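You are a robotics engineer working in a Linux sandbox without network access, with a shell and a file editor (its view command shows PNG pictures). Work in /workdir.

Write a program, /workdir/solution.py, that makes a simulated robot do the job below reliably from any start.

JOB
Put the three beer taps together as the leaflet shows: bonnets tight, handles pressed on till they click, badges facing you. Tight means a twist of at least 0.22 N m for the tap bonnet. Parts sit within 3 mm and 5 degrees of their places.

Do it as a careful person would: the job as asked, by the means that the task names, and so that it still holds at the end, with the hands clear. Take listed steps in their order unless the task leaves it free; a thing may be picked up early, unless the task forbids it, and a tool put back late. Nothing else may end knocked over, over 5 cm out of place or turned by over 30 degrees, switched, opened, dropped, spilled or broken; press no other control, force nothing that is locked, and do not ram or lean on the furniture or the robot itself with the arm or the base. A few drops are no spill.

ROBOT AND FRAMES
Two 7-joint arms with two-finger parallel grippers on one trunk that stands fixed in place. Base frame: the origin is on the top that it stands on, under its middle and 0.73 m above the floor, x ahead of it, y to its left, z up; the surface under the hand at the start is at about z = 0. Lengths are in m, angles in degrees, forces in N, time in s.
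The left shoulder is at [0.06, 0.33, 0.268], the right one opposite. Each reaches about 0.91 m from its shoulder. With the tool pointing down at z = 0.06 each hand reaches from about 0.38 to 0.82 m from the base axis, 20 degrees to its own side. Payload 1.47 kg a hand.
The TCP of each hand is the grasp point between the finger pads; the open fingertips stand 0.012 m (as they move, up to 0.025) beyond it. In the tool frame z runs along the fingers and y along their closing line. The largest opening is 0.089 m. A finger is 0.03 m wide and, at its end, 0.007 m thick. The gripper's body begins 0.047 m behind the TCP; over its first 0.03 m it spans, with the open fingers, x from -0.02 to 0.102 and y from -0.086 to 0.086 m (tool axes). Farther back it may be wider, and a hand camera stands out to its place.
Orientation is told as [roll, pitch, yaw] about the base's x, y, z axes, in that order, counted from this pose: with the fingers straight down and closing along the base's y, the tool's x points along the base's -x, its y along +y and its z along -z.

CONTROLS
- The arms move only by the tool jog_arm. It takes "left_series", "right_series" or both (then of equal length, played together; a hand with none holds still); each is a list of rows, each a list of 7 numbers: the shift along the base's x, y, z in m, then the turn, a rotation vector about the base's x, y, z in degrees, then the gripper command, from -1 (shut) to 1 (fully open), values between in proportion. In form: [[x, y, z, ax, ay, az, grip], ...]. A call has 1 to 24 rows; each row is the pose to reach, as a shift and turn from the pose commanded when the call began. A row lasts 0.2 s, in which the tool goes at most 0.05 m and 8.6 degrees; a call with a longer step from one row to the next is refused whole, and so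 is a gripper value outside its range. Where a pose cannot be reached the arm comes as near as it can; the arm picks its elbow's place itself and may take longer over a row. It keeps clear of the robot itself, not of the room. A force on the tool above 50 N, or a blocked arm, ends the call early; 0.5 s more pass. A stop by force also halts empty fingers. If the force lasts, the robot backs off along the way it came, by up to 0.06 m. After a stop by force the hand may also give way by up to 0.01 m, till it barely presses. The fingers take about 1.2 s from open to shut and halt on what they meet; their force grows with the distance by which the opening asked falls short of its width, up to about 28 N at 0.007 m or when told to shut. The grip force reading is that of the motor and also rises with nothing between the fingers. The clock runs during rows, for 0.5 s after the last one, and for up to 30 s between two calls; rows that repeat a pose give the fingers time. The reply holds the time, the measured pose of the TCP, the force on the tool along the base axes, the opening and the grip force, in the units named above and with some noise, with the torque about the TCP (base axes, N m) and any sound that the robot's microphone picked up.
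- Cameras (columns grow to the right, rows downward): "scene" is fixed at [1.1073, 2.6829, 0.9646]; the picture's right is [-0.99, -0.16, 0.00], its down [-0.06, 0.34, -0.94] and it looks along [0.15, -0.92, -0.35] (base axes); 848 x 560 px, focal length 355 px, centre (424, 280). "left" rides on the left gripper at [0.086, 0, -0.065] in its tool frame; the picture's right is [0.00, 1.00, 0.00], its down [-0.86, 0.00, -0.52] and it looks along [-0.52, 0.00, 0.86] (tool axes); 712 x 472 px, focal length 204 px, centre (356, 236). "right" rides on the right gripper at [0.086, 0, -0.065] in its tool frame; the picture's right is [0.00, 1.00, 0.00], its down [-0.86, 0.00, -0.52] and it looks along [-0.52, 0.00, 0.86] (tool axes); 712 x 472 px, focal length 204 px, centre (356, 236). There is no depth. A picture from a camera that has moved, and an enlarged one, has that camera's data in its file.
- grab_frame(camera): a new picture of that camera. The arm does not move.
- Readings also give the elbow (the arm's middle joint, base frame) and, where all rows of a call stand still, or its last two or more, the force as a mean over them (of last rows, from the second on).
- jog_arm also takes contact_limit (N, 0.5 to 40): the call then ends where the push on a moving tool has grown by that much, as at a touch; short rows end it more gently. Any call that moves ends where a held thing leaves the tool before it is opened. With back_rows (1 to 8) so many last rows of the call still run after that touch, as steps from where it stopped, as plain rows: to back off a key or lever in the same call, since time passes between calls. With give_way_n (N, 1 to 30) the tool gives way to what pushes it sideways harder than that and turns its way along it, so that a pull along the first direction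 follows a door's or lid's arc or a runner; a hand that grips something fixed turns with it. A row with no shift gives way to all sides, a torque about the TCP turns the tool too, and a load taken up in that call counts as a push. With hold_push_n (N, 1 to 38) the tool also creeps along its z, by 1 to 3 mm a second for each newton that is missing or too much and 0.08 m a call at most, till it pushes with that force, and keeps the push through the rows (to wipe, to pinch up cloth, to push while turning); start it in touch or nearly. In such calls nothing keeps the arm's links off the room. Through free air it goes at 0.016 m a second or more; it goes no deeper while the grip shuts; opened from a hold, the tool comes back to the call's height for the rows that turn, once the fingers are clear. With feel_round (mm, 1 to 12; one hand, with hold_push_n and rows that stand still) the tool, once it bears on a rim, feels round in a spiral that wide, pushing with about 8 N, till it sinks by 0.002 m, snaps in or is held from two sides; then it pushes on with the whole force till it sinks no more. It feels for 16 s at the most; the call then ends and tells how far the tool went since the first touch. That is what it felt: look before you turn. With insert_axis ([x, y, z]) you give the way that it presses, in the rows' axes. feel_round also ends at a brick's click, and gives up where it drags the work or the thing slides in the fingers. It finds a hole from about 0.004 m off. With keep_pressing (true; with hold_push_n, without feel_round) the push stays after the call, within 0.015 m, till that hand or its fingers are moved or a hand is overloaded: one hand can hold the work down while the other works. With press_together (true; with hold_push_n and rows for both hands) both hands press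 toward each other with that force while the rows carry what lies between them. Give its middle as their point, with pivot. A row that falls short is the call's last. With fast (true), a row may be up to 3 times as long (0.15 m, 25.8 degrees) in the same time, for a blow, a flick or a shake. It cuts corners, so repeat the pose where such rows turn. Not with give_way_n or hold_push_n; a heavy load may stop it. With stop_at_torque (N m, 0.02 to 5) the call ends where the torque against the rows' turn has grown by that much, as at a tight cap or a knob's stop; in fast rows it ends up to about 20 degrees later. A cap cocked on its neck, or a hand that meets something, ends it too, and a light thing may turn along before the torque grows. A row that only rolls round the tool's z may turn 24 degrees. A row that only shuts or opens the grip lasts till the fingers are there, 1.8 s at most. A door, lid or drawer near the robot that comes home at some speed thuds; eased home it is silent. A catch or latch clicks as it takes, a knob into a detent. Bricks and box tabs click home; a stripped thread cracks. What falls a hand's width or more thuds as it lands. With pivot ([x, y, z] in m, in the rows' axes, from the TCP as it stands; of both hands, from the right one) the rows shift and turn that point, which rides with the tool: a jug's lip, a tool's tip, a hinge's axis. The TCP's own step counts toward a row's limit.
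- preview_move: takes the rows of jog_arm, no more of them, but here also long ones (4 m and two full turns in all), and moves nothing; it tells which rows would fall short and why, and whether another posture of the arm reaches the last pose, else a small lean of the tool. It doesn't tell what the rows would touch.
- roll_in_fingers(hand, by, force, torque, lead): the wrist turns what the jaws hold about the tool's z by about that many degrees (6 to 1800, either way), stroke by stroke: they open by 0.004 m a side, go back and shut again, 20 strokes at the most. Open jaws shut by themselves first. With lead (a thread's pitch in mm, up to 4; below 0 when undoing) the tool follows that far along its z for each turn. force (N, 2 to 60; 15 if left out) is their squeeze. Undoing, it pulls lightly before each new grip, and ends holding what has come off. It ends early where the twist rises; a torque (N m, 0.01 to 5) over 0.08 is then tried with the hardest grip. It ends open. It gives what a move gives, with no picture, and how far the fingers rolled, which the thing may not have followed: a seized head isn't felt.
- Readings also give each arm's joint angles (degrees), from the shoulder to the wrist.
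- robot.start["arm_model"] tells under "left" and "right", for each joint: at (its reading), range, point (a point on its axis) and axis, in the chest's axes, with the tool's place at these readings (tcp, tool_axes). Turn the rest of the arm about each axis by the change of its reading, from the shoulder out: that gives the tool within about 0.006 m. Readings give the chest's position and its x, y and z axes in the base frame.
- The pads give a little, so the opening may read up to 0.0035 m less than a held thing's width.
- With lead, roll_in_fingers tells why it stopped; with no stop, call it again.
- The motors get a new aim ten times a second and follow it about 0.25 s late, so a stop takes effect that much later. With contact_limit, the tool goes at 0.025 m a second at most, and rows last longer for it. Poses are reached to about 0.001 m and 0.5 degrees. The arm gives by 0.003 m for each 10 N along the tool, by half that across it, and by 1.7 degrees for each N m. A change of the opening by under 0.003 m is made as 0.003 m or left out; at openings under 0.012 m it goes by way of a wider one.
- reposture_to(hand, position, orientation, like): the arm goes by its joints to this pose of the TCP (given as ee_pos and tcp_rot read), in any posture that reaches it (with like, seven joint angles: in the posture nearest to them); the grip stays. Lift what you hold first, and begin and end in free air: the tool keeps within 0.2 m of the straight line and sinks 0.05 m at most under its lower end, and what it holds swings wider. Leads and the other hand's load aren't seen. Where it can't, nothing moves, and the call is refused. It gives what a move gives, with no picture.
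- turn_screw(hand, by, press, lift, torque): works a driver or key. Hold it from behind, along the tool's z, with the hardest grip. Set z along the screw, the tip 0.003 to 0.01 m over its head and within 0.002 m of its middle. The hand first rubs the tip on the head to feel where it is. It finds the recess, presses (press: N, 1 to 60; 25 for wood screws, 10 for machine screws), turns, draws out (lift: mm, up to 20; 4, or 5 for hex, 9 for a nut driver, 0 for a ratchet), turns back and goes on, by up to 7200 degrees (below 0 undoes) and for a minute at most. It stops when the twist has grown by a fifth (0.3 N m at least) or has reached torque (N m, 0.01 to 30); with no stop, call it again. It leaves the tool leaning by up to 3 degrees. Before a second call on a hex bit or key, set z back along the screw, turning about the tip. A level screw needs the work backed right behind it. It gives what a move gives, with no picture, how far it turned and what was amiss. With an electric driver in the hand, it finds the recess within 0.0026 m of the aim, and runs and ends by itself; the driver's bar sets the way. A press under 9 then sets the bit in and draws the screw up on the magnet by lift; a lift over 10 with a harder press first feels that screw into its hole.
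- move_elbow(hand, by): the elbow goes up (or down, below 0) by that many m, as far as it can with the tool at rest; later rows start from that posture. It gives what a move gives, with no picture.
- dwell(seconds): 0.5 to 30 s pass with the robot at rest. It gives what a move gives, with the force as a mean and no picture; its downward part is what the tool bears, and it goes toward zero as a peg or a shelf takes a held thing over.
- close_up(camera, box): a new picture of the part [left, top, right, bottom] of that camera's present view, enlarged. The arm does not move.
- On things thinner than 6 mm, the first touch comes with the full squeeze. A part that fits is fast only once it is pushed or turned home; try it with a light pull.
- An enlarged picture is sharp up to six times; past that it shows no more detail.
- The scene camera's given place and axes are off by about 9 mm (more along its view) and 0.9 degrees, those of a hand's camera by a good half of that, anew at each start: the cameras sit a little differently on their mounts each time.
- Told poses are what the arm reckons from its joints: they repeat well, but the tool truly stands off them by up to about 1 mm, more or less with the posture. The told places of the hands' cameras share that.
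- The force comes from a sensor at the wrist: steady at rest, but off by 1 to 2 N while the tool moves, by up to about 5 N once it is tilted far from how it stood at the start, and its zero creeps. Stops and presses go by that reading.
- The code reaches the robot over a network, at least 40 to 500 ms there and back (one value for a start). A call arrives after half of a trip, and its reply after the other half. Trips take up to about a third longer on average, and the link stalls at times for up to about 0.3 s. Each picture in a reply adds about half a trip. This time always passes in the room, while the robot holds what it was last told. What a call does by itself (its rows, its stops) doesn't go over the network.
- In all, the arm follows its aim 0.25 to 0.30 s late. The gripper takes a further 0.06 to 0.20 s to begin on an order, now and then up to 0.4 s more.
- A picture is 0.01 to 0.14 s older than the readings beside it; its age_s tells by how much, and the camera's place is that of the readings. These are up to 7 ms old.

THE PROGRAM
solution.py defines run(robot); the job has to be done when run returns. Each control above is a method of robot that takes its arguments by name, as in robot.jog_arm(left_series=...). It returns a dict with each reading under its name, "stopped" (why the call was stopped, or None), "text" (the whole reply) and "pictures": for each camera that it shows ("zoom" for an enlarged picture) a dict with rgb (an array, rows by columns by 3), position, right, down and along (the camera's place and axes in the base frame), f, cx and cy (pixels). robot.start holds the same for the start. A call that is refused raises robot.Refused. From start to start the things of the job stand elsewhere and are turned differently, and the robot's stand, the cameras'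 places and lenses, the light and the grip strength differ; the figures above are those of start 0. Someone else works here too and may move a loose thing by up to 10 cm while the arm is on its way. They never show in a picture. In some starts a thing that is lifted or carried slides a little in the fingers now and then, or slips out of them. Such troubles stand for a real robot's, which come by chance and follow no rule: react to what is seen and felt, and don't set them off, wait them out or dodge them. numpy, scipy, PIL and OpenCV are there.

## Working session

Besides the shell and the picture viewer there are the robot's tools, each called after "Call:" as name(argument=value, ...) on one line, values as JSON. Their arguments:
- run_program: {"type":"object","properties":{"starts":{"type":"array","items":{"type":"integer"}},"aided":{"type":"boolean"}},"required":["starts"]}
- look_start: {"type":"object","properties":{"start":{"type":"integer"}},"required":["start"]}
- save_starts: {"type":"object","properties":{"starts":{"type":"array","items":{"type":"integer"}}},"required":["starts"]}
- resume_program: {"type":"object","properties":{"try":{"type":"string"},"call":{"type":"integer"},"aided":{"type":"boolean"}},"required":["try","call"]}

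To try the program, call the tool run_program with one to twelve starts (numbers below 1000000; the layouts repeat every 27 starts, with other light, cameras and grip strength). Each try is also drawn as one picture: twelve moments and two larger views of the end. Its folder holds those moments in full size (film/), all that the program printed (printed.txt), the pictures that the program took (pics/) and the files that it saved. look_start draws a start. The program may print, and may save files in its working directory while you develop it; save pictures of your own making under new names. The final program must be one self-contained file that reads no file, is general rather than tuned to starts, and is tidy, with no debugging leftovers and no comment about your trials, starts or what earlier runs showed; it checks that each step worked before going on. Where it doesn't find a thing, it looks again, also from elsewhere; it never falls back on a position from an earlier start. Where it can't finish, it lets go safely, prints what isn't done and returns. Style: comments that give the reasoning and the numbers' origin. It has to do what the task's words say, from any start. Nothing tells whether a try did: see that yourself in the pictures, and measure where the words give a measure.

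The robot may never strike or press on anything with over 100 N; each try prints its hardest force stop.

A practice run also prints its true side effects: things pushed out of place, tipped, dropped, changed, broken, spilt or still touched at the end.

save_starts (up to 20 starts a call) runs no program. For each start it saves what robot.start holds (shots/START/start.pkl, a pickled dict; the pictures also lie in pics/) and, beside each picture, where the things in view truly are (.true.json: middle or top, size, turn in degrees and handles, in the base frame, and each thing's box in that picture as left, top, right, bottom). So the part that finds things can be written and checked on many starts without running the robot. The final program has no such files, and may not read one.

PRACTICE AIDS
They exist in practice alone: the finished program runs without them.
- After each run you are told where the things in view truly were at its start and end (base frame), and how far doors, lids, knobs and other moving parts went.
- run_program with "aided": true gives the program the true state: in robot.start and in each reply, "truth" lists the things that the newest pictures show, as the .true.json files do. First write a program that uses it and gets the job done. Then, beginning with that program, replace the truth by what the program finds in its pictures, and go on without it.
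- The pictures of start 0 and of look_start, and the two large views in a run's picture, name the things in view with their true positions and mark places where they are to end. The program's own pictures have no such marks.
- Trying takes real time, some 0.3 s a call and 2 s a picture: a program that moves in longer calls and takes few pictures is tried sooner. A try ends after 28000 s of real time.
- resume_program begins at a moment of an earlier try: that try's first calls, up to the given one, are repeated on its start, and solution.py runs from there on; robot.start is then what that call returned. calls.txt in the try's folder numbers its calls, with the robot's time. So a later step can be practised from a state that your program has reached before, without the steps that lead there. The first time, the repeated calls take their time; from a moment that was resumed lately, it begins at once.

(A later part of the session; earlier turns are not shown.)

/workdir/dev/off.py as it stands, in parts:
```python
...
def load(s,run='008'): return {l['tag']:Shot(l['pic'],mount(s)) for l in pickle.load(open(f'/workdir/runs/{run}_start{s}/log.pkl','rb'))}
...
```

```bash
cd /workdir; sed -n 250,700p dev/src/7_job.py
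```

```text
    def take(self, part, way, opening):
        """Close the fingers on a loose part."""
        hand, space, grasp = self.hand, self.space, way.grasp
        above = grasp.shifted(way.out)
        hand.grip(opening)
        space.travel(above)
        # Someone may have moved it since it was measured.
        pose, support = fit_edges([hand.look(part.middle(), part.extent())], part.shape,
                                  lambda x: part.pose.shifted([*x, 0]), [0.002] * 2,
                                  (0.003, 0.0015, 0.001))
        print('last look', part.kind, (pose.place - part.pose.place) * 1000, '%.2f' % support)  #dbg
        if support < 0.25 or norm(pose.place - part.pose.place) > 0.004:
            raise Trouble(f'the {part.kind} is no longer where it was')
        if hand.move(grasp.shifted(0.002 * UP), contact_limit=4):
            print('touch', hand.pose.place - grasp.place, hand.push())  #dbg
            self.felt += [hand.pose.outer([x, y * (opening + 0.007), fingertip(opening)])
                          for x in (-0.012, 0, 0.012) for y in (-0.5, 0.5)]
            hand.go(above, 0.01)
            raise Trouble(f'the fingers met something on their way to the {part.kind}')
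        hand.settle(grasp)
        held = squared_up(part, hand.pose, way.pinch)
        # The rubber seal gets less than the full squeeze, so that it stays round.
        hand.grip(way.pinch.width - 0.005 if part.kind == 'seal' else 0)
        print('grip', part.kind, 'yaw %.0f lean %.0f' % (grasp.yaw, grasp.lean), hand.width, way.pinch.width, hand.reply['left_grip_force'], hand.force, hand.reply['left_joint angles'])  #dbg
        if abs(hand.width - way.pinch.width) > 0.003:
            hand.grip(opening)
            hand.go(above, 0.01)
            raise Trouble(f'the fingers did not close on the {part.kind}')
        space.held = held
        space.loose.remove(part)
        self.gone.append(part)
        self.taken_at, hand.holds = grasp, hand.width

    def pick(self, kind, colour):
        """Take a part of this kind, upright; gives whether there was one to be had."""
        hand, fit = self.hand, FITS[kind]
        hand.grip(fit.opening)
        part = self.locate(kind, colour)
        if part is None:
            return False
        if kind == 'badge':
            self.find_front(part)
        # The fingers come down over its foot, and open as much wider as its top leans aside.
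        opening = fit.opening + 2 * part.shape.height * np.sin(np.radians(part.pose.tilt()))
        pinch = Pinch(kind == 'badge', fit.width, np.zeros((1, 3)))
        for grasp in standing_grasps(self.space, part)[:8]:
            # The approach starts where the fingertips are 0.018 m short of the part.
            back = fingertip(fit.width) - grasp.inner(part.surface())[:, 2].min() + 0.018
            if hand.reaches([grasp.backed(back), grasp]):
                self.take(part, Way(grasp, pinch, -back * grasp.axes[:, 2]), opening)
                # Slowly and straight up, till it is off its peg or out of its ring.
                hand.go(grasp.shifted(0.03 * UP), 0.006)
                return True
        raise Trouble(f'the {kind} cannot be reached')

    def let_go(self, lowest):
        """Lower the held part by touch, let go, and draw back; gives the part as it was left."""
        hand, space = self.hand, self.space
        hand.tare()
        hand.move(hand.stance.shifted((lowest - hand.stance.place[2]) * UP), contact_limit=3)
        print('set down', (hand.pose.place[2] - lowest) * 1000, hand.push(), hand.reply['left_joint angles'])  #dbg
        hand.ease_off()
        part = Part(space.held.kind, space.held.colour, hand.pose @ space.held.pose)
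        space.held = None
        hand.grip(min(hand.width + PLAY, FULL_OPENING))
        hand.go(hand.stance.backed(0.05), 0.01)
        return part

    def set_down(self, stance):
        self.space.travel(stance.shifted(0.035 * UP))
        return self.let_go(stance.place[2] - 0.004)

    def plain_spots(self, near):
        """Places on the counter or on a board with no edge nearby, the roomy and near ones first."""
        grid = level_grid(*COUNTER, 0, 0.002)
        plain = ~flat_edges(self.latest, grid)
        room = 0.002 * cv2.distanceTransform(plain.astype(np.uint8), cv2.DIST_L2, 5)
        # Well inside the work area, so that the part stays off the counter's edge and the leaning
        # hand off what else lies about.
        room *= (abs(grid[..., :2] - WORK_AREA[0]) < np.subtract(WORK_AREA[1], (0.07, 0.12))).all(axis=2)
        spots = [spot for spot in peaks(grid, room, 0.025, 120) if spot[1] > 0.02]
        spots.sort(key=lambda spot: norm(spot[0] - near) / 0.2 - min(spot[1], 0.05) / 0.01)
        return [spot for spot, _ in spots]

    def plan_turn(self, part):
        """A way to take a fallen part and the stance at which to set it down, or None."""
        hand, space, spots = self.hand, self.space, self.plain_spots(part.middle())
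        grid = level_grid(*COUNTER, BOARD, 0.003)
        known = np.vstack([space.obstacles(but=part), *self.felt])
        likely = np.vstack([known, grid[flat_edges([shot for _, shot in self.views], grid)]])
        # Some of these edges are mere shadows. If they bar all ways, the touch has to tell.
        for way in (way for points in (likely, known) for way in fallen_grasps(part, points)):
            above, held = way.grasp.shifted(way.out), squared_up(part, way.grasp, way.pinch)
            if (hand.reaches([above, way.grasp])
                    and route(hand.stance, above, space.obstacles(), way.pinch.opening(), None)):
                for stance in itertools.islice(resting_stances(space, held, way, spots, likely), 4):
                    over = stance.shifted(0.035 * UP)
                    if (hand.reaches([over, stance])
                            and route(above, over, space.obstacles(but=part), way.pinch.width, held)):
                        return way, stance
        return None

    def turn_over(self, part):
        """Take a part that has fallen or is hard to get at, and set it down on a plain spot, up to
        a quarter turn nearer upright. Gives whether there was a way to do so."""
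        hand, space = self.hand, self.space
        hand.park_other()
        plan = self.plan_turn(part)
        if plan is None:
            print(f'A {part.kind} lies where the fingers cannot get at it.')
            return False
        way, stance = plan
        print('turn over', part.kind, 'tilt %.0f' % part.pose.tilt(), 'yaw %.0f lean %.0f -> %.0f' % (way.grasp.yaw, way.grasp.lean, way.next_lean), way.rounds, way.pinch.width, way.out * 1000, 'to', stance.place * 1000, stance.yaw)  #dbg
        try:
            self.take(part, way, way.pinch.opening())
            if hand.move(way.grasp.shifted(way.out), contact_limit=10):
                raise Trouble(f'the {part.kind} is caught on something')
            part = self.set_down(stance)
        except Trouble:
            # Held like this it cannot be put on, so it is laid down where the hand is.
            if space.held and not hand.lost_hold():
                part = self.let_go(0.0)
            raise
        finally:
            space.loose = [other for other in space.loose if other is not part]
            self.missing, space.unsure = True, [part]
        return True

    # ---- putting on ----

    def measure_hold(self):
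        """Look at the part in the fingers, where it may have slid."""
        hand, held = self.hand, self.space.held
        tool, axis = hand.pose, held.pose.axes[:, 2]
        shot = hand.look(tool.outer(held.middle() - 0.1 * held.shape.height * axis), held.extent())
        # It can only turn about the line along which the fingers close.
        pivot = held.pose.outer(0.058 * UP) if held.kind == 'piston' else held.middle()

        def posed(x):
            swing = turn([0, x[3], 0])
            return tool @ Pose(pivot + swing @ (held.pose.place - pivot) + x[:3],
                               swing @ held.pose.axes)

        pose, support = fit_edges([shot], held.shape, posed, [0.001, 0.0005, 0.002, 2],
                                  (0.003, 0.0015, 0.001, 0.0007))
        print('held', held.kind, 'shift', (tool.inner(pose.place) - held.pose.place) * 1000, '%.2f' % support, hand.width)  #dbg
        if support > 0.6:
            held.pose = tool.inverse() @ pose

    def placing(self, foot):
        """The stance that stands the held part upright with its foot at this place."""
        held = self.space.held
        # A badge is held with its print on the tool's y side, which is to face the front.
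        yaw = self.front + 90 * (held.kind == 'badge')
        lean = upright_lean(held.pose)
        return Stance(foot - Stance(foot, yaw, lean).axes @ held.pose.place, yaw, lean)

    def insert(self, mouth, seat):
        """Lower the held part into or over a mouth, on toward its seat while it goes freely."""
        hand, space = self.hand, self.space

        def entered():
            # On a rim the part reads up to 2 mm too deep, by the error of its hold.
            return mouth[2] - (hand.pose @ space.held.pose).place[2] > 0.003

        for spiral in (3, 5, 7):
            # High enough for a part that has slid down by a centimetre or two.
            space.travel(self.placing(mouth + 0.024 * UP))
            # The soft outlines of a handle and a badge tell less than the touch does.
            if space.held.kind not in ('handle', 'badge'):
                self.measure_hold()
            DEV(self, 'held', space.held)  #dbg
            hand.settle(self.placing(mouth + 0.021 * UP))
            hand.tare()
            hand.move(self.placing(seat), contact_limit=3.5)
            print('down', space.held.kind, 'depth %.1f of %.1f' % ((mouth[2] - (hand.pose @ space.held.pose).place[2]) * 1000, (mouth[2] - seat[2]) * 1000), hand.push())  #dbg
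            if not entered():
                # A chamfer leads it in under a little more push.
                hand.press(self.placing(mouth - 0.005 * UP).place[2], 8)
            if not entered():
                hand.ease_off()
                hand.feel_round(spiral)
                print('FELT', (hand.pose.place - self.placing(mouth).place) * 1000, hand.push(), hand.reply['stopped'] is None)  #dbg
            if entered():
                return
            hand.move(hand.stance.shifted(0.02 * UP))
        raise Trouble(f'the {space.held.kind} did not go on')

    def place(self, tap, part):
        """Put the held part on its tap, push it home and let go."""
        hand, kind = self.hand, part.kind
        self.insert(tap.mouth(kind), part.pose.place)
        home = self.placing(part.pose.place).place[2]
        if kind == 'bonnet':
            hand.press(home, 5)  # onto the start of its thread
        elif kind == 'handle':
            hand.press(home - 0.006, FULL_PUSH)
        elif kind == 'piston':
            hand.press(home - 0.003, FULL_PUSH, home + 0.002)
        else:
            hand.press(home - 0.003, 20, home + 0.0015)
        print('seated at', (hand.pose.place - self.placing(part.pose.place).place) * 1000, hand.push(), hand.clicks)  #dbg
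        hand.ease_off()
        self.space.held = None
        self.space.mounted.append(part)
        hand.grip(FITS[kind].opening)

    def rise(self, tap, part):
        """Go straight up till the fingertips are 0.02 m above the tap."""
        hand = self.hand
        top = max(tap.stem[2], part.surface()[:, 2].max())
        hand.go(hand.stance.shifted(max(top + 0.045 - hand.pose.place[2], 0) * UP), 0.015)

    def lower_onto(self, tap, part, stance, opening):
        """Bring the empty fingers straight down to a stance at a tap, or till they touch."""
        hand = self.hand
        hand.grip(opening)
        top = max(tap.stem[2], part.surface()[:, 2].max())
        above = stance.shifted((top + 0.05 - stance.place[2]) * UP)
        self.space.travel(above)
        hand.settle(above)
        hand.tare()
        return hand.move(stance, contact_limit=4)

    def screw(self, tap, undo=0):
        """Screw a bonnet tight, in strokes of the wrist; the open fingers are round it already.

        With undo it is first backed off by that many strokes, to start its thread afresh.
        """
        hand, fit = self.hand, FITS['bonnet']
        # Joint 7 is then as far from its one end at a stroke's start as from the other at its end.
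        start = Stance(tap.rim + 0.022 * UP, outward(tap.rim) + 80)
        end = Stance(start.place, start.yaw - 170)
        turned, snug = 0, False
        # The thread takes three turns, or seven strokes.
        for stroke in range(-undo, 14):
            hand.go(end if stroke < 0 else start)
            hand.tare()
            rest = hand.twist
            hand.grip(0)
            if abs(hand.width - fit.width) > 0.003:
                hand.grip(fit.opening)
                return False
            if stroke < 0:
                hand.jog(end.path_to(start.shifted(0.001 * UP), 1, 15))
            elif snug:
                # In small steps from a fresh grip, since the twist now rises 0.04 N m a degree.
                while hand.twist - rest < TIGHT and hand.stance.yaw > start.yaw - 40:
                    hand.jog([Stance(start.place, hand.stance.yaw - 2)])
                print('twist %.2f' % (hand.twist - rest), turned, start.yaw - hand.stance.yaw)  #dbg
                snug = hand.twist - rest >= TIGHT
                if snug:
                    hand.ease_off()
                    hand.grip(fit.opening)
                    return True
            else:
                # A light push till the thread has taken; then the hand just follows its pitch.
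                if turned < 300:
                    hand.press(start.place[2] - 0.006, 5)
                else:
                    hand.jog([start.shifted(-0.0012 * UP)])
                # A stop takes 0.25 s to act, so the last turn is made slowly.
                rows = hand.stance.path_to(Stance(hand.stance.place, end.yaw), 1,
                                           23 if turned < 800 else 9)
                snug = bool(hand.jog(rows, stop_at_torque=0.18))
                turned += start.yaw - hand.stance.yaw
            hand.ease_off()
            hand.grip(fit.opening)
        return False

    def inspect(self, tap, part):
        """Look at a part on its tap; gives its pose, or None if it is not there."""
        kind, home = part.kind, part.pose
        if kind == 'piston':
            kind, home = 'stem', Pose(tap.rim + STEM_TOP * UP)
        starts = [(rise, 0) for rise in (0, 0.005, 0.01, 0.016, 0.024)]
        # A badge can lean by 4 degrees in its slot.
        starts += [(0, -3.5), (0, 3.5)] * (kind == 'badge')
        for swing, lean in ((0, 0), (-30, 15)):
            if kind in ('handle', 'badge'):
                yaw = self.front + (90 + swing) * (kind == 'badge') + swing * (kind == 'handle')
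                shots = self.space.stereo(part.middle() + 0.01 * UP, 0.055, yaw, lean, 0.18)
            else:
                shots = self.space.stereo(tap.stem - 0.02 * UP, 0.04, self.front + swing, lean, 0.17)
            pose, support = max((leaning(shots, kind, home.shifted(rise * UP), tilt)
                                 for rise, tilt in starts), key=lambda fit: fit[1])
            print('check', kind, (pose.place - home.place) * 1000, 'tilt %.1f' % pose.tilt(), '%.2f' % support)  #dbg
            DEV(self, 'check', part, (shots, tap))  #dbg
            if support > LEAST_SUPPORT:
                if part.kind not in ('handle', 'badge'):
                    # The stem moves a little as the parts go on; the next is aimed at it afresh.
                    stem, support = refined(shots, 'stem', pose if kind == 'stem' else Pose(tap.stem))
                    if support > 0.6:
                        tap.stem = stem.place
                return Pose(part.pose.place + pose.place - home.place, pose.axes)
        return None

    def push_home(self, tap, part, proud):
        """Press a part that stands proud with the fingertips; they straddle the stem if need be."""
        hand = self.hand
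        opening = 0.013 if part.kind in ('seal', 'collar') else 0.0
        top = part.pose.outer((part.shape.height + fingertip(opening)) * UP)
        raised = Part(part.kind, part.colour, part.pose.shifted(max(proud, 0) * UP))
        self.lower_onto(tap, raised, Stance(top, self.front + 90 * (part.kind == 'badge')), opening)
        hand.press(top[2] - 0.004, FULL_PUSH)
        print('pushed home', (hand.pose.place - top) * 1000, hand.push(), hand.clicks)  #dbg

    def straighten(self, tap, badge):
        """Take a leaning badge again, stand it on its foot, and let go gently."""
        hand, fit = self.hand, FITS['badge']
        grasp = Stance(badge.pose.outer((fit.grip_height + fingertip(fit.width)) * UP),
                       self.front + 90)
        if not self.lower_onto(tap, badge, grasp, fit.opening):
            hand.grip(0)
            hand.press(grasp.place[2] - 0.003, 6)
            hand.ease_off()
            hand.grip(0.013)
            hand.grip(fit.opening)

    def put_right(self, tap, part, seen):
        """Deal with a part that is on its tap but not yet home; gives whether it is now fast."""
        proud = seen.place[2] - part.pose.place[2]
        if part.kind == 'bonnet':
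            grasp = Stance(tap.rim + 0.022 * UP, outward(tap.rim))
            if self.lower_onto(tap, part, grasp, FITS['bonnet'].opening):
                return False
            # One that sticks high up is cocked on its thread.
            return self.screw(tap, undo=3 * bool(proud > 0.002))
        if part.kind == 'badge' and proud < 0.002:
            self.straighten(tap, part)
        else:
            self.push_home(tap, part, proud)
        return True

    def regroup(self, part):
        """After trouble: let go of what is not held for sure, and get clear of the work."""
        hand, space = self.hand, self.space
        if space.held and hand.lost_hold():
            foot = (hand.pose @ space.held.pose).place
            space.held = None
            if norm((foot - part.pose.place)[:2]) < 0.012:
                space.mounted.append(part)  # it may have dropped into its place: look there first
            else:
                # Just lifted, it mostly drops back to where it stood, which shows as no change.
                near = norm((foot - self.gone[-1].middle())[:2]) < 0.06
                self.missing, space.unsure = True, self.gone[-1:] * near
        if not space.held:
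            hand.grip(min(max(hand.opening, hand.width + 0.014), FULL_OPENING))
        hand.move(hand.stance.shifted(np.clip(0.27 - hand.pose.place[2], 0, 0.04) * UP),
                  contact_limit=8)

    def mount(self, kind, tap):
        """Put one part on a tap and see that it is home; gives whether it is."""
        hand, space, part = self.hand, self.space, tap.part(kind)
        self.felt = []
        fast, mended = False, 0
        for _ in range(9):
            try:
                print('=====', kind, tap.name, hand.reply['time'])  #dbg
                DEV(self, 'mount', part, tap)  #dbg
                if part not in space.mounted:
                    if not (space.held or self.pick(kind, part.colour)):
                        return False
                    clicks = hand.clicks
                    self.place(tap, part)
                    fast = self.screw(tap) if kind == 'bonnet' else (
                        kind != 'handle' or hand.clicks > clicks)
                    self.rise(tap, part)
                seen = self.inspect(tap, part)
                if seen is None:
                    space.mounted.remove(part)
                    self.missing = True
                    continue
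                # The job allows 3 mm and 5 degrees. The first look leaves a millimetre for its
                # own error; what has been put right once need only be within the limits.
                off = norm(seen.outer(part.shape.height / 2 * UP) - part.middle())
                proud = seen.place[2] - part.pose.place[2]
                if fast and (off < 0.003 and seen.tilt() < 4.5 if mended or kind == 'bonnet'
                             else proud < 0.002 and seen.tilt() < 2):
                    return kind != 'badge' or any(self.shows_print(seen, s) for s in (35, -35))
                if mended == 3:
                    return False
                mended += 1
                fast = self.put_right(tap, part, seen)
                self.rise(tap, part)
            except Trouble as trouble:
                print(f'{kind} of the {tap.name} tap: {trouble}')
                DEV(self, 'trouble', part)  #dbg
                self.regroup(part)
        return False

    # ---- the whole ----

    def put_back(self):
        """Return a part that could not be put on to where it was taken from."""
        if self.space.held:
            self.space.loose.append(self.set_down(self.taken_at))

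    def work(self):
        self.survey()
        for before, kind in zip([None, *FITS], FITS):
            for tap in self.taps:
                if before and (before, tap.name) not in self.done:
                    continue
                if kind in ('handle', 'badge') and tap.colour is None:
                    print(f'The leaflet could not be read, so the {tap.name} {kind} is left off.')
                elif self.mount(kind, tap):
                    self.done.add((kind, tap.name))
                self.put_back()

    def finish(self):
        """Leave the hand empty and well above the work."""
        hand = self.hand
        with contextlib.suppress(Trouble, Blocked):
            self.put_back()
        with contextlib.suppress(Trouble, Blocked):
            if self.space.held:
                # There is no way back, so it is let go on whatever is right under it.
                self.let_go(0.0)
            hand.grip(min(hand.width + 0.02, FULL_OPENING))
            hand.go(hand.stance.shifted(max(0.32 - hand.pose.place[2], 0) * UP))


def run(robot):
    job = Job(robot)
    try:
        job.work()
    except (Trouble, Blocked) as trouble:
        print(f'Stopped: {trouble}')
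    job.finish()
    undone = [f'{kind} of the {name} tap' for kind in FITS for name in ('left', 'middle', 'right')
              if (kind, name) not in job.done]
    print('Not done: ' + ', '.join(undone) if undone else 'All three taps are put together.')
```

```bash
cd /workdir; cat dev/x_release.py dev/x_recover.py dev/devtail.py; cat /tmp/calls.py; ls runs/031_start54; grep -n -v -E "^   (fallen|spot|print)|^last look|^held|^down|^seated|^check|^located|^=====" runs/031_start54/printed.txt | cut -c1-230 | head -120
```

```text
# practice only: open the fingers somewhere along the carry, to make fallen parts to test on
def _release(job, goal, share):
    hand, space = job.hand, job.space
    ends, start = [], hand.stance
    hand.go, hand.untwist = (lambda s, step=0: ends.append(s)), (lambda: None)
    try: space.travel(goal)
    finally: del hand.go, hand.untwist
    path = []
    for e in ends:
        p = (path[-1] if path else start).path_to(e, 0.035, 7.5); path += p + p[-1:] * 3
    k = int(share * len(path)); path = path[:k + 3]
    rows = hand.rows(path)
    for r in rows[k:]: r[6] = 2 * (hand.width + 0.012) / FULL_OPENING - 1
    rows = (rows + rows[-1:] * 2)
    if len(rows) > 24:
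        cut = len(rows) - 24; hand.jog(path[:cut])
        rows = hand.rows(path[cut:]); 
        for r in rows[max(k - cut, 0):]: r[6] = 2 * (hand.width + 0.012) / FULL_OPENING - 1
        rows = rows + rows[-1:] * 2
    hand.opening = hand.width + 0.012
    hand.take(hand.call('jog_arm', left_series=rows)); hand.stance = hand.aim = path[-1]
    print('RELEASE at', (path[min(k, len(path) - 1)] @ space.held.pose).place * 1000, 'share %.2f' % share)
    return (path[min(k, len(path) - 1)] @ space.held.pose).place

_insert = Job.insert
def _dropping(self, mouth, seat):
    kind = self.space.held.kind
    if not hasattr(self, '_rng'):
        self._rng = np.random.default_rng(int(abs(self.hand.robot.start['right_ee_pos'][0]) * 1e4) + _SEED)
        self._todo = {k: int(self._rng.integers(3)) for k in FITS}
    self._todo[kind] -= 1
    if self._todo[kind] == -1:
        _release(self, self.placing(mouth + 0.024 * UP), self._rng.uniform(0.15, 0.6))
        self.space.held = None; self.hand.holds = 0; self.missing = True
        self.hand.call('dwell', seconds=3)
        raise Trouble('released for practice')
    return _insert(self, mouth, seat)
Job.insert = _dropping
_SEED = 1

# ---------------- development harness (not part of the final program) ----------------
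import pickle, time as _time, traceback, os, copy
np.set_printoptions(precision=2, suppress=True, linewidth=250)
_LOG = []
def _things():
    for e in _LOG[::-1]:
        tr = e[2].get('truth')
        if tr: return tr['things'] if isinstance(tr, dict) else tr
    return []
def _plain(o):
    if isinstance(o, Shot): return dict(_c='Shot', **{k: _plain(v) for k, v in o.__dict__.items() if k not in ('soft', 'hidden')})
    if isinstance(o, Part): return dict(_c='Part', kind=o.kind, colour=o.colour, pose=_plain(o.pose))
    if isinstance(o, (Pose, Tap)): return dict(_c=type(o).__name__, **{k: _plain(v) for k, v in o.__dict__.items()})
    if isinstance(o, (list, tuple)): return [_plain(v) for v in o]
    if isinstance(o, dict): return {k: _plain(v) for k, v in o.items()}
    return o
def _rich(o):
    if isinstance(o, list): return [_rich(v) for v in o]
    if isinstance(o, dict):
        d = {k: _rich(v) for k, v in o.items()}
        if '_c' not in d: return d
        c = globals()[d.pop('_c')]
        if c is Part: return Part(**d)
        x = c.__new__(c); x.__dict__.update(d)
        if c is Shot:
            x.soft = cv2.GaussianBlur(16 * np.sqrt(x.rgb.astype(np.float32) + 4), (0, 0), 0.7); x.hidden = x.covered(x.fingers)
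        return x
    return o
def _save(name, o): pickle.dump(_plain(o), open(name + '.pkl', 'wb'))
def _ncalls(): return len([e for e in _LOG if e[0] != 'dev'])
def DEV(job, what, part, extra=None):
    n = _ncalls()
    if what == 'mount':
        if not os.path.exists('views.pkl'): _save('views', job.views)
        skip = ('hand', 'space', 'views', 'latest', 'robot', 'reply')
        _LOG.append(('dev', dict(what=what, n=n, kind=part.kind, tap=extra.name, state=copy.deepcopy(_plain([{k: v for k, v in o.__dict__.items() if k not in skip} for o in (job, job.hand, job.space)]))), {}))
    elif what == 'trouble':
        job.hand.look()
        print('     at', job.hand.pose.place * 1000, job.hand.width, 'call', n)
        for t in _things():
            if part.kind in t['name']: print('     truth', t['name'], t['centre'], 'tilt', t['tilt'], 'yaw', t.get('yaw'))
    elif what == 'search': _save(f'search{n}', extra)
    elif what in ('identify', 'check'):
        near = [t for t in _things() if part.kind in t['name'] and norm(t['centre'] - part.middle()) < 0.06]
        if what == 'identify':
            _save(f'identify{n}', (*extra, part, near))
            for t in near: print('     truth', t['centre'], 'tilt', t['tilt'], 'yaw', t.get('yaw'))
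        else: _LOG.append(('dev', dict(what=what, n=n, part=_plain(part), tap=copy.deepcopy(_plain(extra[1])), truth=near), {}))
    elif what == 'held':
        c = job.hand.pose.outer(part.middle())
        for t in _things():
            if part.kind in t['name'] and norm(t['centre'] - c) < 0.03: print('     truth-minus-belief', (t['centre'] - c) * 1000, 'tilt', t['tilt'])
class _Spy:
    def __init__(s, r): s._r = r; s.start = r.start; s.Refused = r.Refused
    def __getattr__(s, name):
        def call(**kw):
            t = _time.time(); rep = getattr(s._r, name)(**kw); rep['real'] = _time.time() - t; rep['pics'] = list(rep.get('pictures', {}))
            _LOG.append((name, kw, {k: v for k, v in rep.items() if k != 'pictures'}))
            if name == 'jog_arm':
                if 'heard' in rep['text'] and 'snap' not in rep['text']: print('   HEARD', [l for l in rep['text'].split('\n') if 'heard' in l])
                if 'out of reach' in rep['text']: print('   SHORT', [l for l in rep['text'].split('\n') if 'out of reach' in l])
                if rep['left_elbow'][0] < -0.125 or abs(rep['left_joint angles'][2]) > 62 or rep['left_joint angles'][0] > 36: print('   ELBOW', rep['left_elbow'], rep['left_ee_pos'], rep['left_joint angles'])
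            return rep
        return call
_run = run
def run(robot):
    t = _time.time()
    try: _run(_Spy(robot))
    except Exception: traceback.print_exc(file=__import__('sys').stdout)
    finally:
        pickle.dump(_LOG, open('log.pkl', 'wb'))
        print('real time %.0f' % (_time.time() - t)); print(' ' * 1500)
import pickle,sys,numpy as np
np.set_printoptions(precision=1,suppress=True,linewidth=200)
run=sys.argv[1]; a,b=map(int,sys.argv[2:4])
L=[e for e in pickle.load(open(f'/workdir/runs/{run}/log.pkl','rb')) if e[0]!='dev']
for i,(n,kw,r) in enumerate(L,1):
    if a<=i<=b:
        if 'left_ee_pos' in r: print(i,n,len(kw.get('left_series',[])),{k:v for k,v in kw.items() if 'series' not in k and k not in('position','orientation','like')},r['time'],np.array(r['left_ee_pos'])*1000,r['left_tcp_rot'],r['left_force'],r['left_width'],r['stopped'],[l for l in r['text'].split('\n') if 'heard' in l])
        else: print(i,n)
calls.txt
film
film.png
identify1077.pkl
identify1088.pkl
identify1102.pkl
identify1161.pkl
identify1315.pkl
identify1348.pkl
identify1526.pkl
identify1550.pkl
identify1582.pkl
identify1608.pkl
identify1633.pkl
identify1660.pkl
identify1686.pkl
identify1713.pkl
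identify1742.pkl
identify1773.pkl
identify1803.pkl
identify194.pkl
identify216.pkl
identify241.pkl
identify272.pkl
identify381.pkl
identify409.pkl
identify656.pkl
identify710.pkl
identify720.pkl
identify746.pkl
identify776.pkl
identify806.pkl
log.pkl
pics
printed.txt
search1066.pkl
search1304.pkl
search1515.pkl
search182.pkl
search369.pkl
search699.pkl
solution.py
views.pkl
1:mount [-0.65 -4.01  4.35] [-0.1   0.17 -0.04]
2:mount [-1.   -4.13  4.22] [-0.11  0.22 -0.04]
3:tap [260.11 550.14 105.02] [190.14 550.27 116.1 ]
4:tap [260.19 640.38 105.12] [189.91 640.3  115.98]
5:tap [260.09 730.6  105.04] [189.7  730.17 115.95]
6:stock 18 [('pis', 196, 294, 8), ('pis', 227, 399, 7), ('pis', 212, 346, 7), ('sea', 290, 380, 7), ('sea', 274, 327, 7), ('sea', 258, 274, 7), ('bon', 350, 367, 7), ('bon', 333, 309, 7), ('bon', 316, 251, 7), ('col', 304, 822, 8)
7:colours ('teal', 'orange', 'purple')
11:grip piston yaw -158 lean 10 0.0089 0.0087 20.0 [-0.1 -0.1 -0.3] [-26.7, -38.5, 5.4, 175.4, 4.2, 53.1, -3.4]
13:     truth-minus-belief [-0.97 -0.61 -0.16] tilt 0
20:grip piston yaw -189 lean 20 0.0089 0.0087 27.6 [0.1 0.1 0. ] [-13.6, -34.4, 14.3, 172.4, 4.6, 61.0, -14.5]
22:     truth-minus-belief [-0.83 -0.15 -0.35] tilt 0
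29:grip piston yaw -210 lean 20 0.0089 0.0087 27.2 [ 0.1  0.  -0.1] [15.2, -37.6, 6.1, 174.5, 0.0, 62.6, -10.8]
30:   HEARD ['heard: thud']
31:RELEASE at [220.06 577.57 128.55] share 0.49
32:piston of the right tap: released for practice
33:     at [214.  642.1 212.8] 0.0204 call 148
34:     truth tap piston [0.291, 0.583, 0.023] tilt 90 yaw 108.0
35:     truth tap piston [0.26, 0.64, 0.114] tilt 0 yaw 81.0
36:     truth tap piston [0.261, 0.55, 0.114] tilt 0 yaw 50.0
40:identify piston [266. 572.  14.] [291.59 583.64  23.39] tilt 90 head 18 support 0.88 colour 1.00 4
41:     truth [0.291, 0.583, 0.023] tilt 90 yaw 108.0
42:turn over piston tilt 90 yaw -162 lean 0 -> 0 1 0.009000000000000001 [-0. -0. 45.] to [384.44 463.78  27.83] -171.37062226934313
43:piston of the right tap: the arm was stopped: stopped in row 2 (left hand): the force on the tool passed its limit at 57 N (the readings are from after the stop); the commanded pose is now the measured one
44:     at [298.2 534.9 115.5] 0.0248 call 199
45:     truth tap piston [0.291, 0.583, 0.023] tilt 90 yaw 108.0
46:     truth tap piston [0.26, 0.64, 0.114] tilt 0 yaw 81.0
47:     truth tap piston [0.261, 0.55, 0.114] tilt 0 yaw 50.0
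50:identify piston [291.59 583.64  23.39] [291.32 583.69  23.2 ] tilt 90 head 18 support 0.83 colour 1.00 4
51:     truth [0.291, 0.583, 0.023] tilt 90 yaw 108.0
52:turn over piston tilt 90 yaw -162 lean 0 -> 0 1 0.009000000000000001 [-0. -0. 45.] to [384.44 463.78  27.74] -171.37062226934313
54:grip piston yaw -162 lean 0 0.0089 0.009000000000000001 27.3 [ 0.  -0.2 -0.3] [-35.9, 3.8, -8.9, 148.4, 1.5, 27.9, -28.0]
55:set down 4.059772253160055 [-0.2  0.   0.3] [-23.9, 3.1, 1.6, 153.5, -1.0, 23.4, -13.0]
57:identify piston [349.11 458.55   8.26] [349.04 458.1    7.93] tilt 90 head 9 support 0.85 colour 1.00 4
58:     truth [0.349, 0.458, 0.008] tilt 90 yaw 99.0
59:turn over piston tilt 90 yaw -171 lean 35 -> -55 0 0.016000000000000007 [25.52  3.88 36.86] to [420.27 440.53  27.64] -84.47904098516307
61:grip piston yaw -171 lean 35 0.0155 0.016000000000000007 27.9 [ 0.3 -0.2 -0.3] [-23.6, 17.6, 3.7, 131.5, -8.2, 65.6, -5.6]
62:set down 3.855473178995768 [ 0.2 -0.2  1.4] [-25.1, 26.8, 34.8, 136.6, -72.9, 74.8, 162.3]
64:identify piston [417.74 464.53  38.31] [417.78 464.65  38.54] tilt 0 head -153 support 0.88 colour 1.00 4
65:     truth [0.417, 0.464, 0.039] tilt 0 yaw 174.0
68:grip piston yaw -174 lean 0 0.0089 0.0087 26.4 [ 0.2 -0.4  0. ] [-21.7, 0.6, 1.2, 146.4, -0.2, 33.0, -14.5]
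70:     truth-minus-belief [-1.69  0.08 -2.64] tilt 0
72:FELT [ 3.68 -1.84 -8.2 ] [0.4 0.9 0.5] False
78:grip seal yaw -183 lean 0 0.0211 0.0213 19.0 [ 0.4 -0.7  0. ] [-16.8, -20.9, 6.4, 176.1, 5.0, 24.6, -17.7]
79:   HEARD ['heard: thud']
80:RELEASE at [258.76 490.73 177.19] share 0.41
81:seal of the left tap: released for practice
82:     at [259.2 490.8 204.3] 0.0329 call 341
83:     truth red seal [0.258, 0.275, 0.013] tilt 0 yaw 73.0
84:     truth red seal [0.274, 0.328, 0.013] tilt 0 yaw 73.0
85:     truth red seal [0.247, 0.477, 0.005] tilt 0 yaw 150.0
89:identify seal [250. 480.  14.] [246.78 477.09   4.67] tilt 0 head -77 support 0.94 colour 1.00 4
90:     truth [0.247, 0.477, 0.005] tilt 0 yaw 150.0
91:turn over seal tilt 0 yaw -257 lean -5 -> -5 0 0.0218 [-0.9   3.82 44.83] to [357.93 457.51  28.44] -171.37062226934313
93:grip seal yaw -257 lean -5 0.0211 0.0218 16.2 [ 0.6 -0.6 -0.2] [-29.3, -17.6, -11.0, 174.5, 2.6, 25.1, -118.7]
94:set down 3.6564350774415146 [0.  0.4 0.1] [-34.9, -2.9, 12.4, 163.0, 6.4, 15.1, -20.2]
96:identify seal [347.71 455.81   4.57] [347.22 455.54   4.71] tilt 1 head -114 support 0.93 colour 1.00 4
97:     truth [0.347, 0.455, 0.005] tilt 0 yaw -126.0
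100:grip seal yaw -171 lean 0 0.0211 0.0213 19.2 [ 0.5 -0.8 -0.2] [-21.4, -2.7, -2.1, 160.5, -0.5, 22.6, -14.7]
102:     truth-minus-belief [0.69 0.02 0.14] tilt 1
109:grip seal yaw -196 lean 0 0.0218 0.0213 15.1 [ 0.7 -0.5  0.2] [-4.2, -26.4, 8.0, 179.8, 8.0, 26.7, -19.9]
111:     truth-minus-belief [ 0.02 -0.83  0.25] tilt 0
118:grip seal yaw -210 lean 0 0.0211 0.0213 16.3 [ 0.5 -0.6  0.4] [3.0, -30.1, 21.3, 181.2, 22.8, 29.0, -28.7]
120:     truth-minus-belief [ 0.04 -0.54  0.83] tilt 0
127:grip bonnet yaw -143 lean 0 0.0355 0.035 28.0 [ 0.4 -0.7 -0.7] [-18.3, -8.3, 12.0, 164.8, 4.3, 23.3, 26.9]
131:twist 0.37 1083.028886660679 18.0
132:   ELBOW [-0.1379, 0.287, 0.486] [0.242, 0.4805, 0.2242] [-16.8, -52.5, -18.2, 156.3, -14.9, 75.3, -23.8]
137:grip bonnet yaw -244 lean 0 0.0352 0.035 27.8 [ 0.8 -0.5 -0.1] [6.2, -11.9, -2.2, 168.5, -1.2, 23.4, -59.1]
138:bonnet of the middle tap: the part left the fingers
139:     at [333.4 309.5  65.5] 0.0022 call 642
140:     truth tap bonnet [0.316, 0.252, 0.019] tilt 0 yaw 73.0
141:     truth tap bonnet [0.333, 0.31, 0.019] tilt 0 yaw 71.0
142:     truth tap bonnet [0.26, 0.55, 0.107] tilt 0 yaw 35.0
145:identify bonnet [334.07 309.54  19.04] [333.7  309.76  18.61] tilt 0 head -135 support 0.89 colour 1.00 4
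146:     truth [0.333, 0.31, 0.019] tilt 0 yaw 71.0
149:grip bonnet yaw -244 lean 0 0.0348 0.035 27.7 [ 1.  -0.5 -0.1] [5.1, -11.6, -1.0, 168.4, -0.6, 23.2, -59.6]
150:   HEARD ['heard: thud']
151:RELEASE at [300.58 445.39 121.6 ] share 0.25
152:bonnet of the middle tap: released for practice
153:     at [286.8 500.1 181.5] 0.0474 call 671
154:     truth tap bonnet [0.316, 0.252, 0.019] tilt 0 yaw 73.0
155:     truth tap bonnet [0.333, 0.31, 0.048] tilt 0 yaw 71.0
156:     truth tap bonnet [0.26, 0.55, 0.107] tilt 0 yaw 35.0
161:identify bonnet [368. 356.  14.] [360.01 336.57  15.69] tilt 114 head 163 support 0.23 colour 1.00 4
162:     truth [0.333, 0.31, 0.048] tilt 0 yaw 71.0
165:identify bonnet [336. 416.  14.] [346.61 419.63  10.13] tilt 179 head -159 support 0.65 colour 1.00 4
166:turn over bonnet tilt 179 yaw -129 lean 35 -> -55 1 0.03478 [16.29 20.02 36.86] to [415.1  429.64  27.44] -86.2742121547274
168:grip bonnet yaw -129 lean 35 0.0359 0.03478 27.8 [-0.2 -0.7  0.7] [-28.2, 17.0, 1.0, 133.1, 14.4, 63.7, 13.5]
169:bonnet of the middle tap: the part left the fingers
170:     at [368.4 448.1  67.8] 0.0033 call 734
171:     truth tap bonnet [0.316, 0.252, 0.019] tilt 0 yaw 73.0
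172:     truth tap bonnet [0.347, 0.42, 0.011] tilt 180 yaw 21.0
175:identify bonnet [346.61 419.63  10.13] [364.73 436.51  10.19] tilt 179 head 180 support 0.65 colour 1.00 4
176:     truth [0.347, 0.42, 0.011] tilt 180 yaw 21.0
177:turn over bonnet tilt 179 yaw -170 lean 35 -> -55 1 0.03478 [25.45  4.27 36.86] to [415.1  429.64  27.24] -86.2742121547274
179:grip bonnet yaw -170 lean 35 0.0348 0.03478 28.0 [ 1.  -0.6 -0.4] [-20.9, 22.2, 4.6, 124.6, -5.9, 68.6, -2.7]
180:set down 3.3605379334234637 [ 0.4 -0.4  1.6] [-18.2, 24.5, 29.3, 138.1, -71.0, 72.0, 161.9]
182:identify bonnet [413.43 450.55  16.03] [413.17 450.39  17.54] tilt 90 head 94 support 0.74 colour 1.00 4
183:     truth [0.413, 0.45, 0.017] tilt 90 yaw -176.0
184:turn over bonnet tilt 90 yaw -96 lean 30 -> -55 0 0.03478 [ 2.24 22.39 38.97] to [414.93 435.7   26.26] -86.2742121547274
186:grip bonnet yaw -96 lean 30 0.0348 0.03478 27.8 [ 0.5 -0.5  0.1] [-31.7, 17.3, -0.5, 131.4, 29.0, 54.7, 29.8]
187:set down 4.942516675488378 [ 0.4 -0.1  1. ] [-2.1, 21.6, 11.9, 138.9, -67.6, 65.5, 159.5]
189:identify bonnet [413.64 451.28  14.04] [413.57 450.63  10.53] tilt 0 head -33 support 0.90 colour 1.00 4
190:     truth [0.413, 0.451, 0.011] tilt 0 yaw -101.0
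193:grip bonnet yaw -176 lean 0 0.0348 0.035 27.6 [ 1.  -0.8  1.9] [-13.5, 6.6, -5.1, 148.7, 1.7, 24.9, -16.6]
195:     truth-minus-belief [-0.44  0.13 -0.01] tilt 1
198:twist 0.38 1075.5792622515125 12.0
203:grip bonnet yaw -212 lean 0 0.0348 0.035 27.7 [ 0.7 -1.  -0.1] [-1.2, -13.7, 21.7, 169.4, 12.5, 24.0, -23.5]
205:     truth-minus-belief [-0.46 -0.02 -0.21] tilt 0
208:twist 0.37 1077.1588320657008 2.0
213:grip collar yaw -142 lean 0 0.02 0.02 26.3 [ 0.4 -1.3 -0.7] [-59.7, 48.6, -11.7, 78.5, 10.4, 54.2, -35.6]
215:     truth-minus-belief [-0.42 -0.5   0.3 ] tilt 1
222:grip collar yaw -159 lean 0 0.0196 0.02 27.7 [ 0.5 -0.8 -0.5] [-58.1, 38.7, -9.4, 95.9, 7.9, 45.9, -49.9]
223:   HEARD ['heard: thud, thud']
224:RELEASE at [293.33 690.92 176.34] share 0.49
225:collar of the middle tap: released for practice
226:     at [293.3 690.8 203.7] 0.0314 call 1038
227:     truth brass collar [0.304, 0.822, 0.014] tilt 0 yaw 92.0
228:     truth brass collar [0.333, 0.63, 0.006] tilt 180 yaw -62.0
229:     truth brass collar [0.261, 0.551, 0.124] tilt 0 yaw 54.0
234:identify collar [376. 368.  14.] [378.16 371.94   7.64] tilt 50 head 166 support 0.25 colour 0.00 4
```

```bash
cd /workdir; cut -c1-260 runs/031_start55/printed.txt | tail -60
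```

```text
mount [ 3.3   0.24 -6.45] [ 0.17 -0.63  0.48]
mount [ 3.33 -0.34 -6.33] [ 0.12 -0.66  0.48]
tap [259.95 549.34 105.38] [189.8  549.35 115.54]
tap [260.31 639.05 105.46] [190.25 639.47 116.18]
tap [260.4  728.75 105.34] [190.31 729.17 116.07]
stock 18 [('pis', 220, 345, 8), ('pis', 228, 399, 8), ('pis', 236, 453, 7), ('sea', 300, 444, 8), ('sea', 292, 389, 8), ('sea', 284, 335, 8), ('bon', 362, 440, 7), ('bon', 354, 381, 8), ('bon', 345, 320, 7), ('col', 289, 887, 8), ('col', 291, 832, 8), ('col', 
colours ('teal', 'orange', 'purple')
===== piston left 72.8
located piston None [236.49 453.09   8.19] moved [ 0.18 -0.37  0.26] tilt 0 0.92
last look piston [ 0.04 -0.03  0.  ] 0.95
grip piston yaw -160 lean 0 0.0088 0.0087 27.7 [-0.1  0.1  0. ] [-45.0, -40.1, 14.6, 177.6, 13.9, 42.5, -24.2]
   HEARD ['heard: thud']
RELEASE at [252.27 511.07 138.39] share 0.25
piston of the left tap: released for practice
     at [251.8 511.  205.6] 0.0205 call 58
     truth tap piston [0.221, 0.345, 0.047] tilt 0 yaw 82.0
     truth tap piston [0.229, 0.399, 0.047] tilt 0 yaw 82.0
     truth tap piston [0.202, 0.455, 0.014] tilt 104 yaw -144.0
===== piston left 103.2
   spot [206. 458.  14.] 93.8
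   fallen [('4.04', '0.76', 104, -143), ('4.01', '0.76', 104, -143), ('3.09', '0.59', 102, -141), ('2.78', '0.52', 100, -146)]
identify piston [206. 458.  14.] [202.14 453.86  14.11] tilt 105 head -143 support 0.76 colour 1.00 4
     truth [0.202, 0.455, 0.014] tilt 104 yaw -144.0
A piston lies where the fingers cannot get at it.
located piston None [228.35 398.38   7.86] moved [-0.27 -1.04 -0.43] tilt 0 0.86
last look piston [0.22 0.04 0.  ] 0.93
grip piston yaw -158 lean 10 0.0088 0.0087 27.9 [ 0.2 -0.4  0.6] [-35.4, -39.8, 17.2, 175.3, 13.4, 54.1, -9.5]
held piston shift [ 0.46  0.59 -0.14] 0.92 0.0088
     truth-minus-belief [-0.52  0.85 -0.22] tilt 0
down piston depth 30.3 of 30.0 [-0.3  0.   0. ]
seated at [ 0.16  0.17 -0.45] [-1.5 -1.3  5.2] 0
check stem [-0.2   0.25 -0.27] tilt 0.0 0.99
===== piston middle 203.1
turn over piston tilt 105 yaw -53 lean -25 -> 0 1 0.077 [ 11.4  -15.22  40.78] to [420.29 487.48  23.38] -260.1234510777429
last look piston [-0.04  0.98  0.  ] 0.79
grip piston yaw -53 lean -25 0.0495 0.077 23.0 [ 2.4 -3.5 19.3] [-28.9, -25.3, 9.4, 178.4, -32.7, 39.1, 134.0]
piston of the middle tap: the fingers did not close on the piston
     at [212.  441.4  73.6] 0.0885 call 146
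     truth tap piston [0.221, 0.345, 0.047] tilt 0 yaw 82.0
     truth tap piston [0.26, 0.55, 0.114] tilt 0 yaw 59.0
     truth tap piston [0.172, 0.464, 0.008] tilt 90 yaw 121.0
     truth piston board [0.293, 0.39, 0.009] tilt 0 yaw 82.0
===== piston middle 234.4
   ELBOW [-0.1338, 0.1849, 0.442] [0.1995, 0.4599, 0.1259] [-40.2, -64.0, -16.1, 178.6, -6.6, 62.4, 105.4]
Stopped: stopped in row 7 (left hand): the arm was blocked (forearm on something outside); the commanded pose is now the measured one
   ELBOW [-0.134, 0.1849, 0.4411] [0.1993, 0.46, 0.1256] [-40.6, -64.1, -17.3, 178.7, -6.5, 62.4, 104.4]
   ELBOW [-0.1349, 0.1991, 0.45] [0.1996, 0.4593, 0.3208] [-36.2, -62.2, -10.1, 146.3, 0.4, 92.2, 109.0]
Not done: piston of the middle tap, piston of the right tap, seal of the left tap, seal of the middle tap, seal of the right tap, bonnet of the left tap, bonnet of the middle tap, bonnet of the right tap, collar of the left tap, collar of the middle tap, colla
real time 353
                                                                                                                                                                                                                                                                    
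```

```bash
cd /workdir; python3 /tmp/calls.py 031_start54 190 202; echo; python3 /tmp/calls.py 031_start55 138 162; python3 - <<'E'
import pickle,numpy as np
np.set_printoptions(precision=3,suppress=True,linewidth=200)
for run,rng in (('031_start54',range(192,200)),('031_start55',range(146,160))):
    L=[e for e in pickle.load(open(f'/workdir/runs/{run}/log.pkl','rb')) if e[0]!='dev']
    for i in rng:
        if i>len(L): break
        n,kw,r=L[i-1]
        print(i,n,r.get('left_joint angles'),r.get('left_elbow'),r.get('left_moment'))
        if n=='jog_arm': print(np.array(kw['left_series'])[[0,-1]])
E
```

```text
190 jog_arm 7 {} 296.6 [278.4 548.8 168.8] [0.0, -25.1, -160.4] [0.1, 0.1, -0.4] 0.0888 None []
191 jog_arm 3 {} 298.0 [320.5 591.3 137.7] [0.0, -25.1, -160.3] [0.2, 0.0, -0.4] 0.0888 None []
192 close_up
193 jog_arm 10 {} 301.4 [299.5 543.3 115.4] [0.2, -30.0, 139.6] [0.5, 0.2, 0.1] 0.0888 None []
194 close_up
195 jog_arm 0 {} 310.6 [299.6 543.4 115.4] [0.3, -30.0, 139.7] [0.4, 0.0, -0.1] 0.0888 None []
196 preview_move
197 preview_move
198 jog_arm 2 {} 316.0 [294.1 533.1 116.5] [1.9, -30.5, 140.1] [-12.6, -28.3, 13.9] 0.0263 None []
199 jog_arm 3 {} 317.2 [298.2 534.9 115.5] [2.6, -30.9, 140.5] [0.1, -0.4, 0.3] 0.0248 stopped in row 2 (left hand): the force on the tool passed its limit at 57 N (the readings are from after the stop); the commanded pose is now the measured one []
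200 grab_frame
201 jog_arm 2 {} 318.9 [297.1 534.9 115.3] [0.6, -30.0, 141.4] [0.4, 0.0, -0.2] 0.0385 None []
202 jog_arm 3 {'contact_limit': 8} 321.5 [296.7 534.4 155.2] [0.6, -29.9, 141.5] [0.3, 0.3, -0.5] 0.0385 None []

138 reposture_to 0 {'hand': 'left'} 218.4 [308.7 512.7 173.8] [0.0, 24.9, -53.3] [-0.2, 0.0, 0.6] 0.0887 None []
139 reposture_to 0 {'hand': 'left'} 219.4 [308.7 512.9 173.9] [0.0, 24.9, -53.2] [-0.1, -0.2, 0.4] 0.0887 None []
140 jog_arm 6 {} 221.2 [211.1 441.8  73.4] [0.0, 24.9, -53.3] [0.1, -0.2, 0.5] 0.0887 None []
141 close_up
142 jog_arm 3 {'contact_limit': 4} 223.8 [200.1 456.7  35.1] [-0.1, 24.9, -53.3] [-0.3, -0.3, 0.4] 0.0887 None []
143 jog_arm 2 {} 224.8 [200.2 456.5  32.8] [-0.1, 24.9, -53.3] [-0.1, -0.3, 0.3] 0.0887 None []
144 jog_arm 2 {} 226.6 [205.4 457.1  37.9] [-0.5, 25.1, -53.3] [2.4, -3.5, 19.3] 0.0495 None []
145 jog_arm 2 {} 229.1 [205.9 456.8  37.7] [-0.6, 25.0, -53.1] [-0.1, -0.5, 0.3] 0.0885 None []
146 jog_arm 6 {} 230.9 [212.  441.4  73.6] [0.2, 25.2, -52.8] [-0.2, -0.4, 0.4] 0.0885 None []
147 grab_frame
148 jog_arm 2 {} 232.0 [211.7 441.5  73.5] [0.0, 25.0, -53.2] [0.0, -0.5, 0.4] 0.0885 None []
149 jog_arm 3 {'contact_limit': 8} 234.4 [211.1 441.  113.6] [0.0, 25.0, -53.1] [-0.2, -0.3, 0.6] 0.0885 None []
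150 jog_arm 2 {} 236.2 [211.2 441.  113.5] [0.0, 25.0, -53.1] [-0.4, -0.4, 0.5] 0.0295 None []
151 jog_arm 3 {} 237.5 [259.9 477.4 113.1] [-0.1, 25.0, -53.1] [-0.2, -0.3, 0.5] 0.0295 None []
152 jog_arm 7 {} 240.6 [199.5 459.9 125.9] [0.2, -8.9, -29.9] [0.0, -0.4, 0.4] 0.0295 stopped in row 7 (left hand): the arm was blocked (forearm on something outside); the commanded pose is now the measured one []
153 jog_arm 2 {} 241.6 [199.3 460.  125.6] [0.0, -10.0, -29.8] [-0.2, -0.3, 0.5] 0.0495 None []
154 jog_arm 7 {} 243.5 [199.6 459.3 320.8] [0.1, -9.9, -29.9] [-0.1, -0.6, 0.2] 0.0495 None []
192 close_up None None None
193 jog_arm [-45.2, -8.9, 19.9, 147.9, -29.1, 57.3, -46.7] [0.0751, 0.3201, 0.5649] [-0.04, 0.06, 0.04]
[[ -0.002  -0.005  -0.002  -0.142   0.486  -6.719   1.   ]
 [ -0.021  -0.048  -0.023   0.934   5.099 -60.014   1.   ]]
194 close_up None None None
195 jog_arm [-45.2, -8.9, 19.9, 147.8, -29.0, 57.3, -46.6] [0.0751, 0.3201, 0.5649] [-0.01, 0.06, 0.02]Traceback (most recent call last):
  File "<stdin>", line 9, in <module>
KeyError: 'left_series'
```

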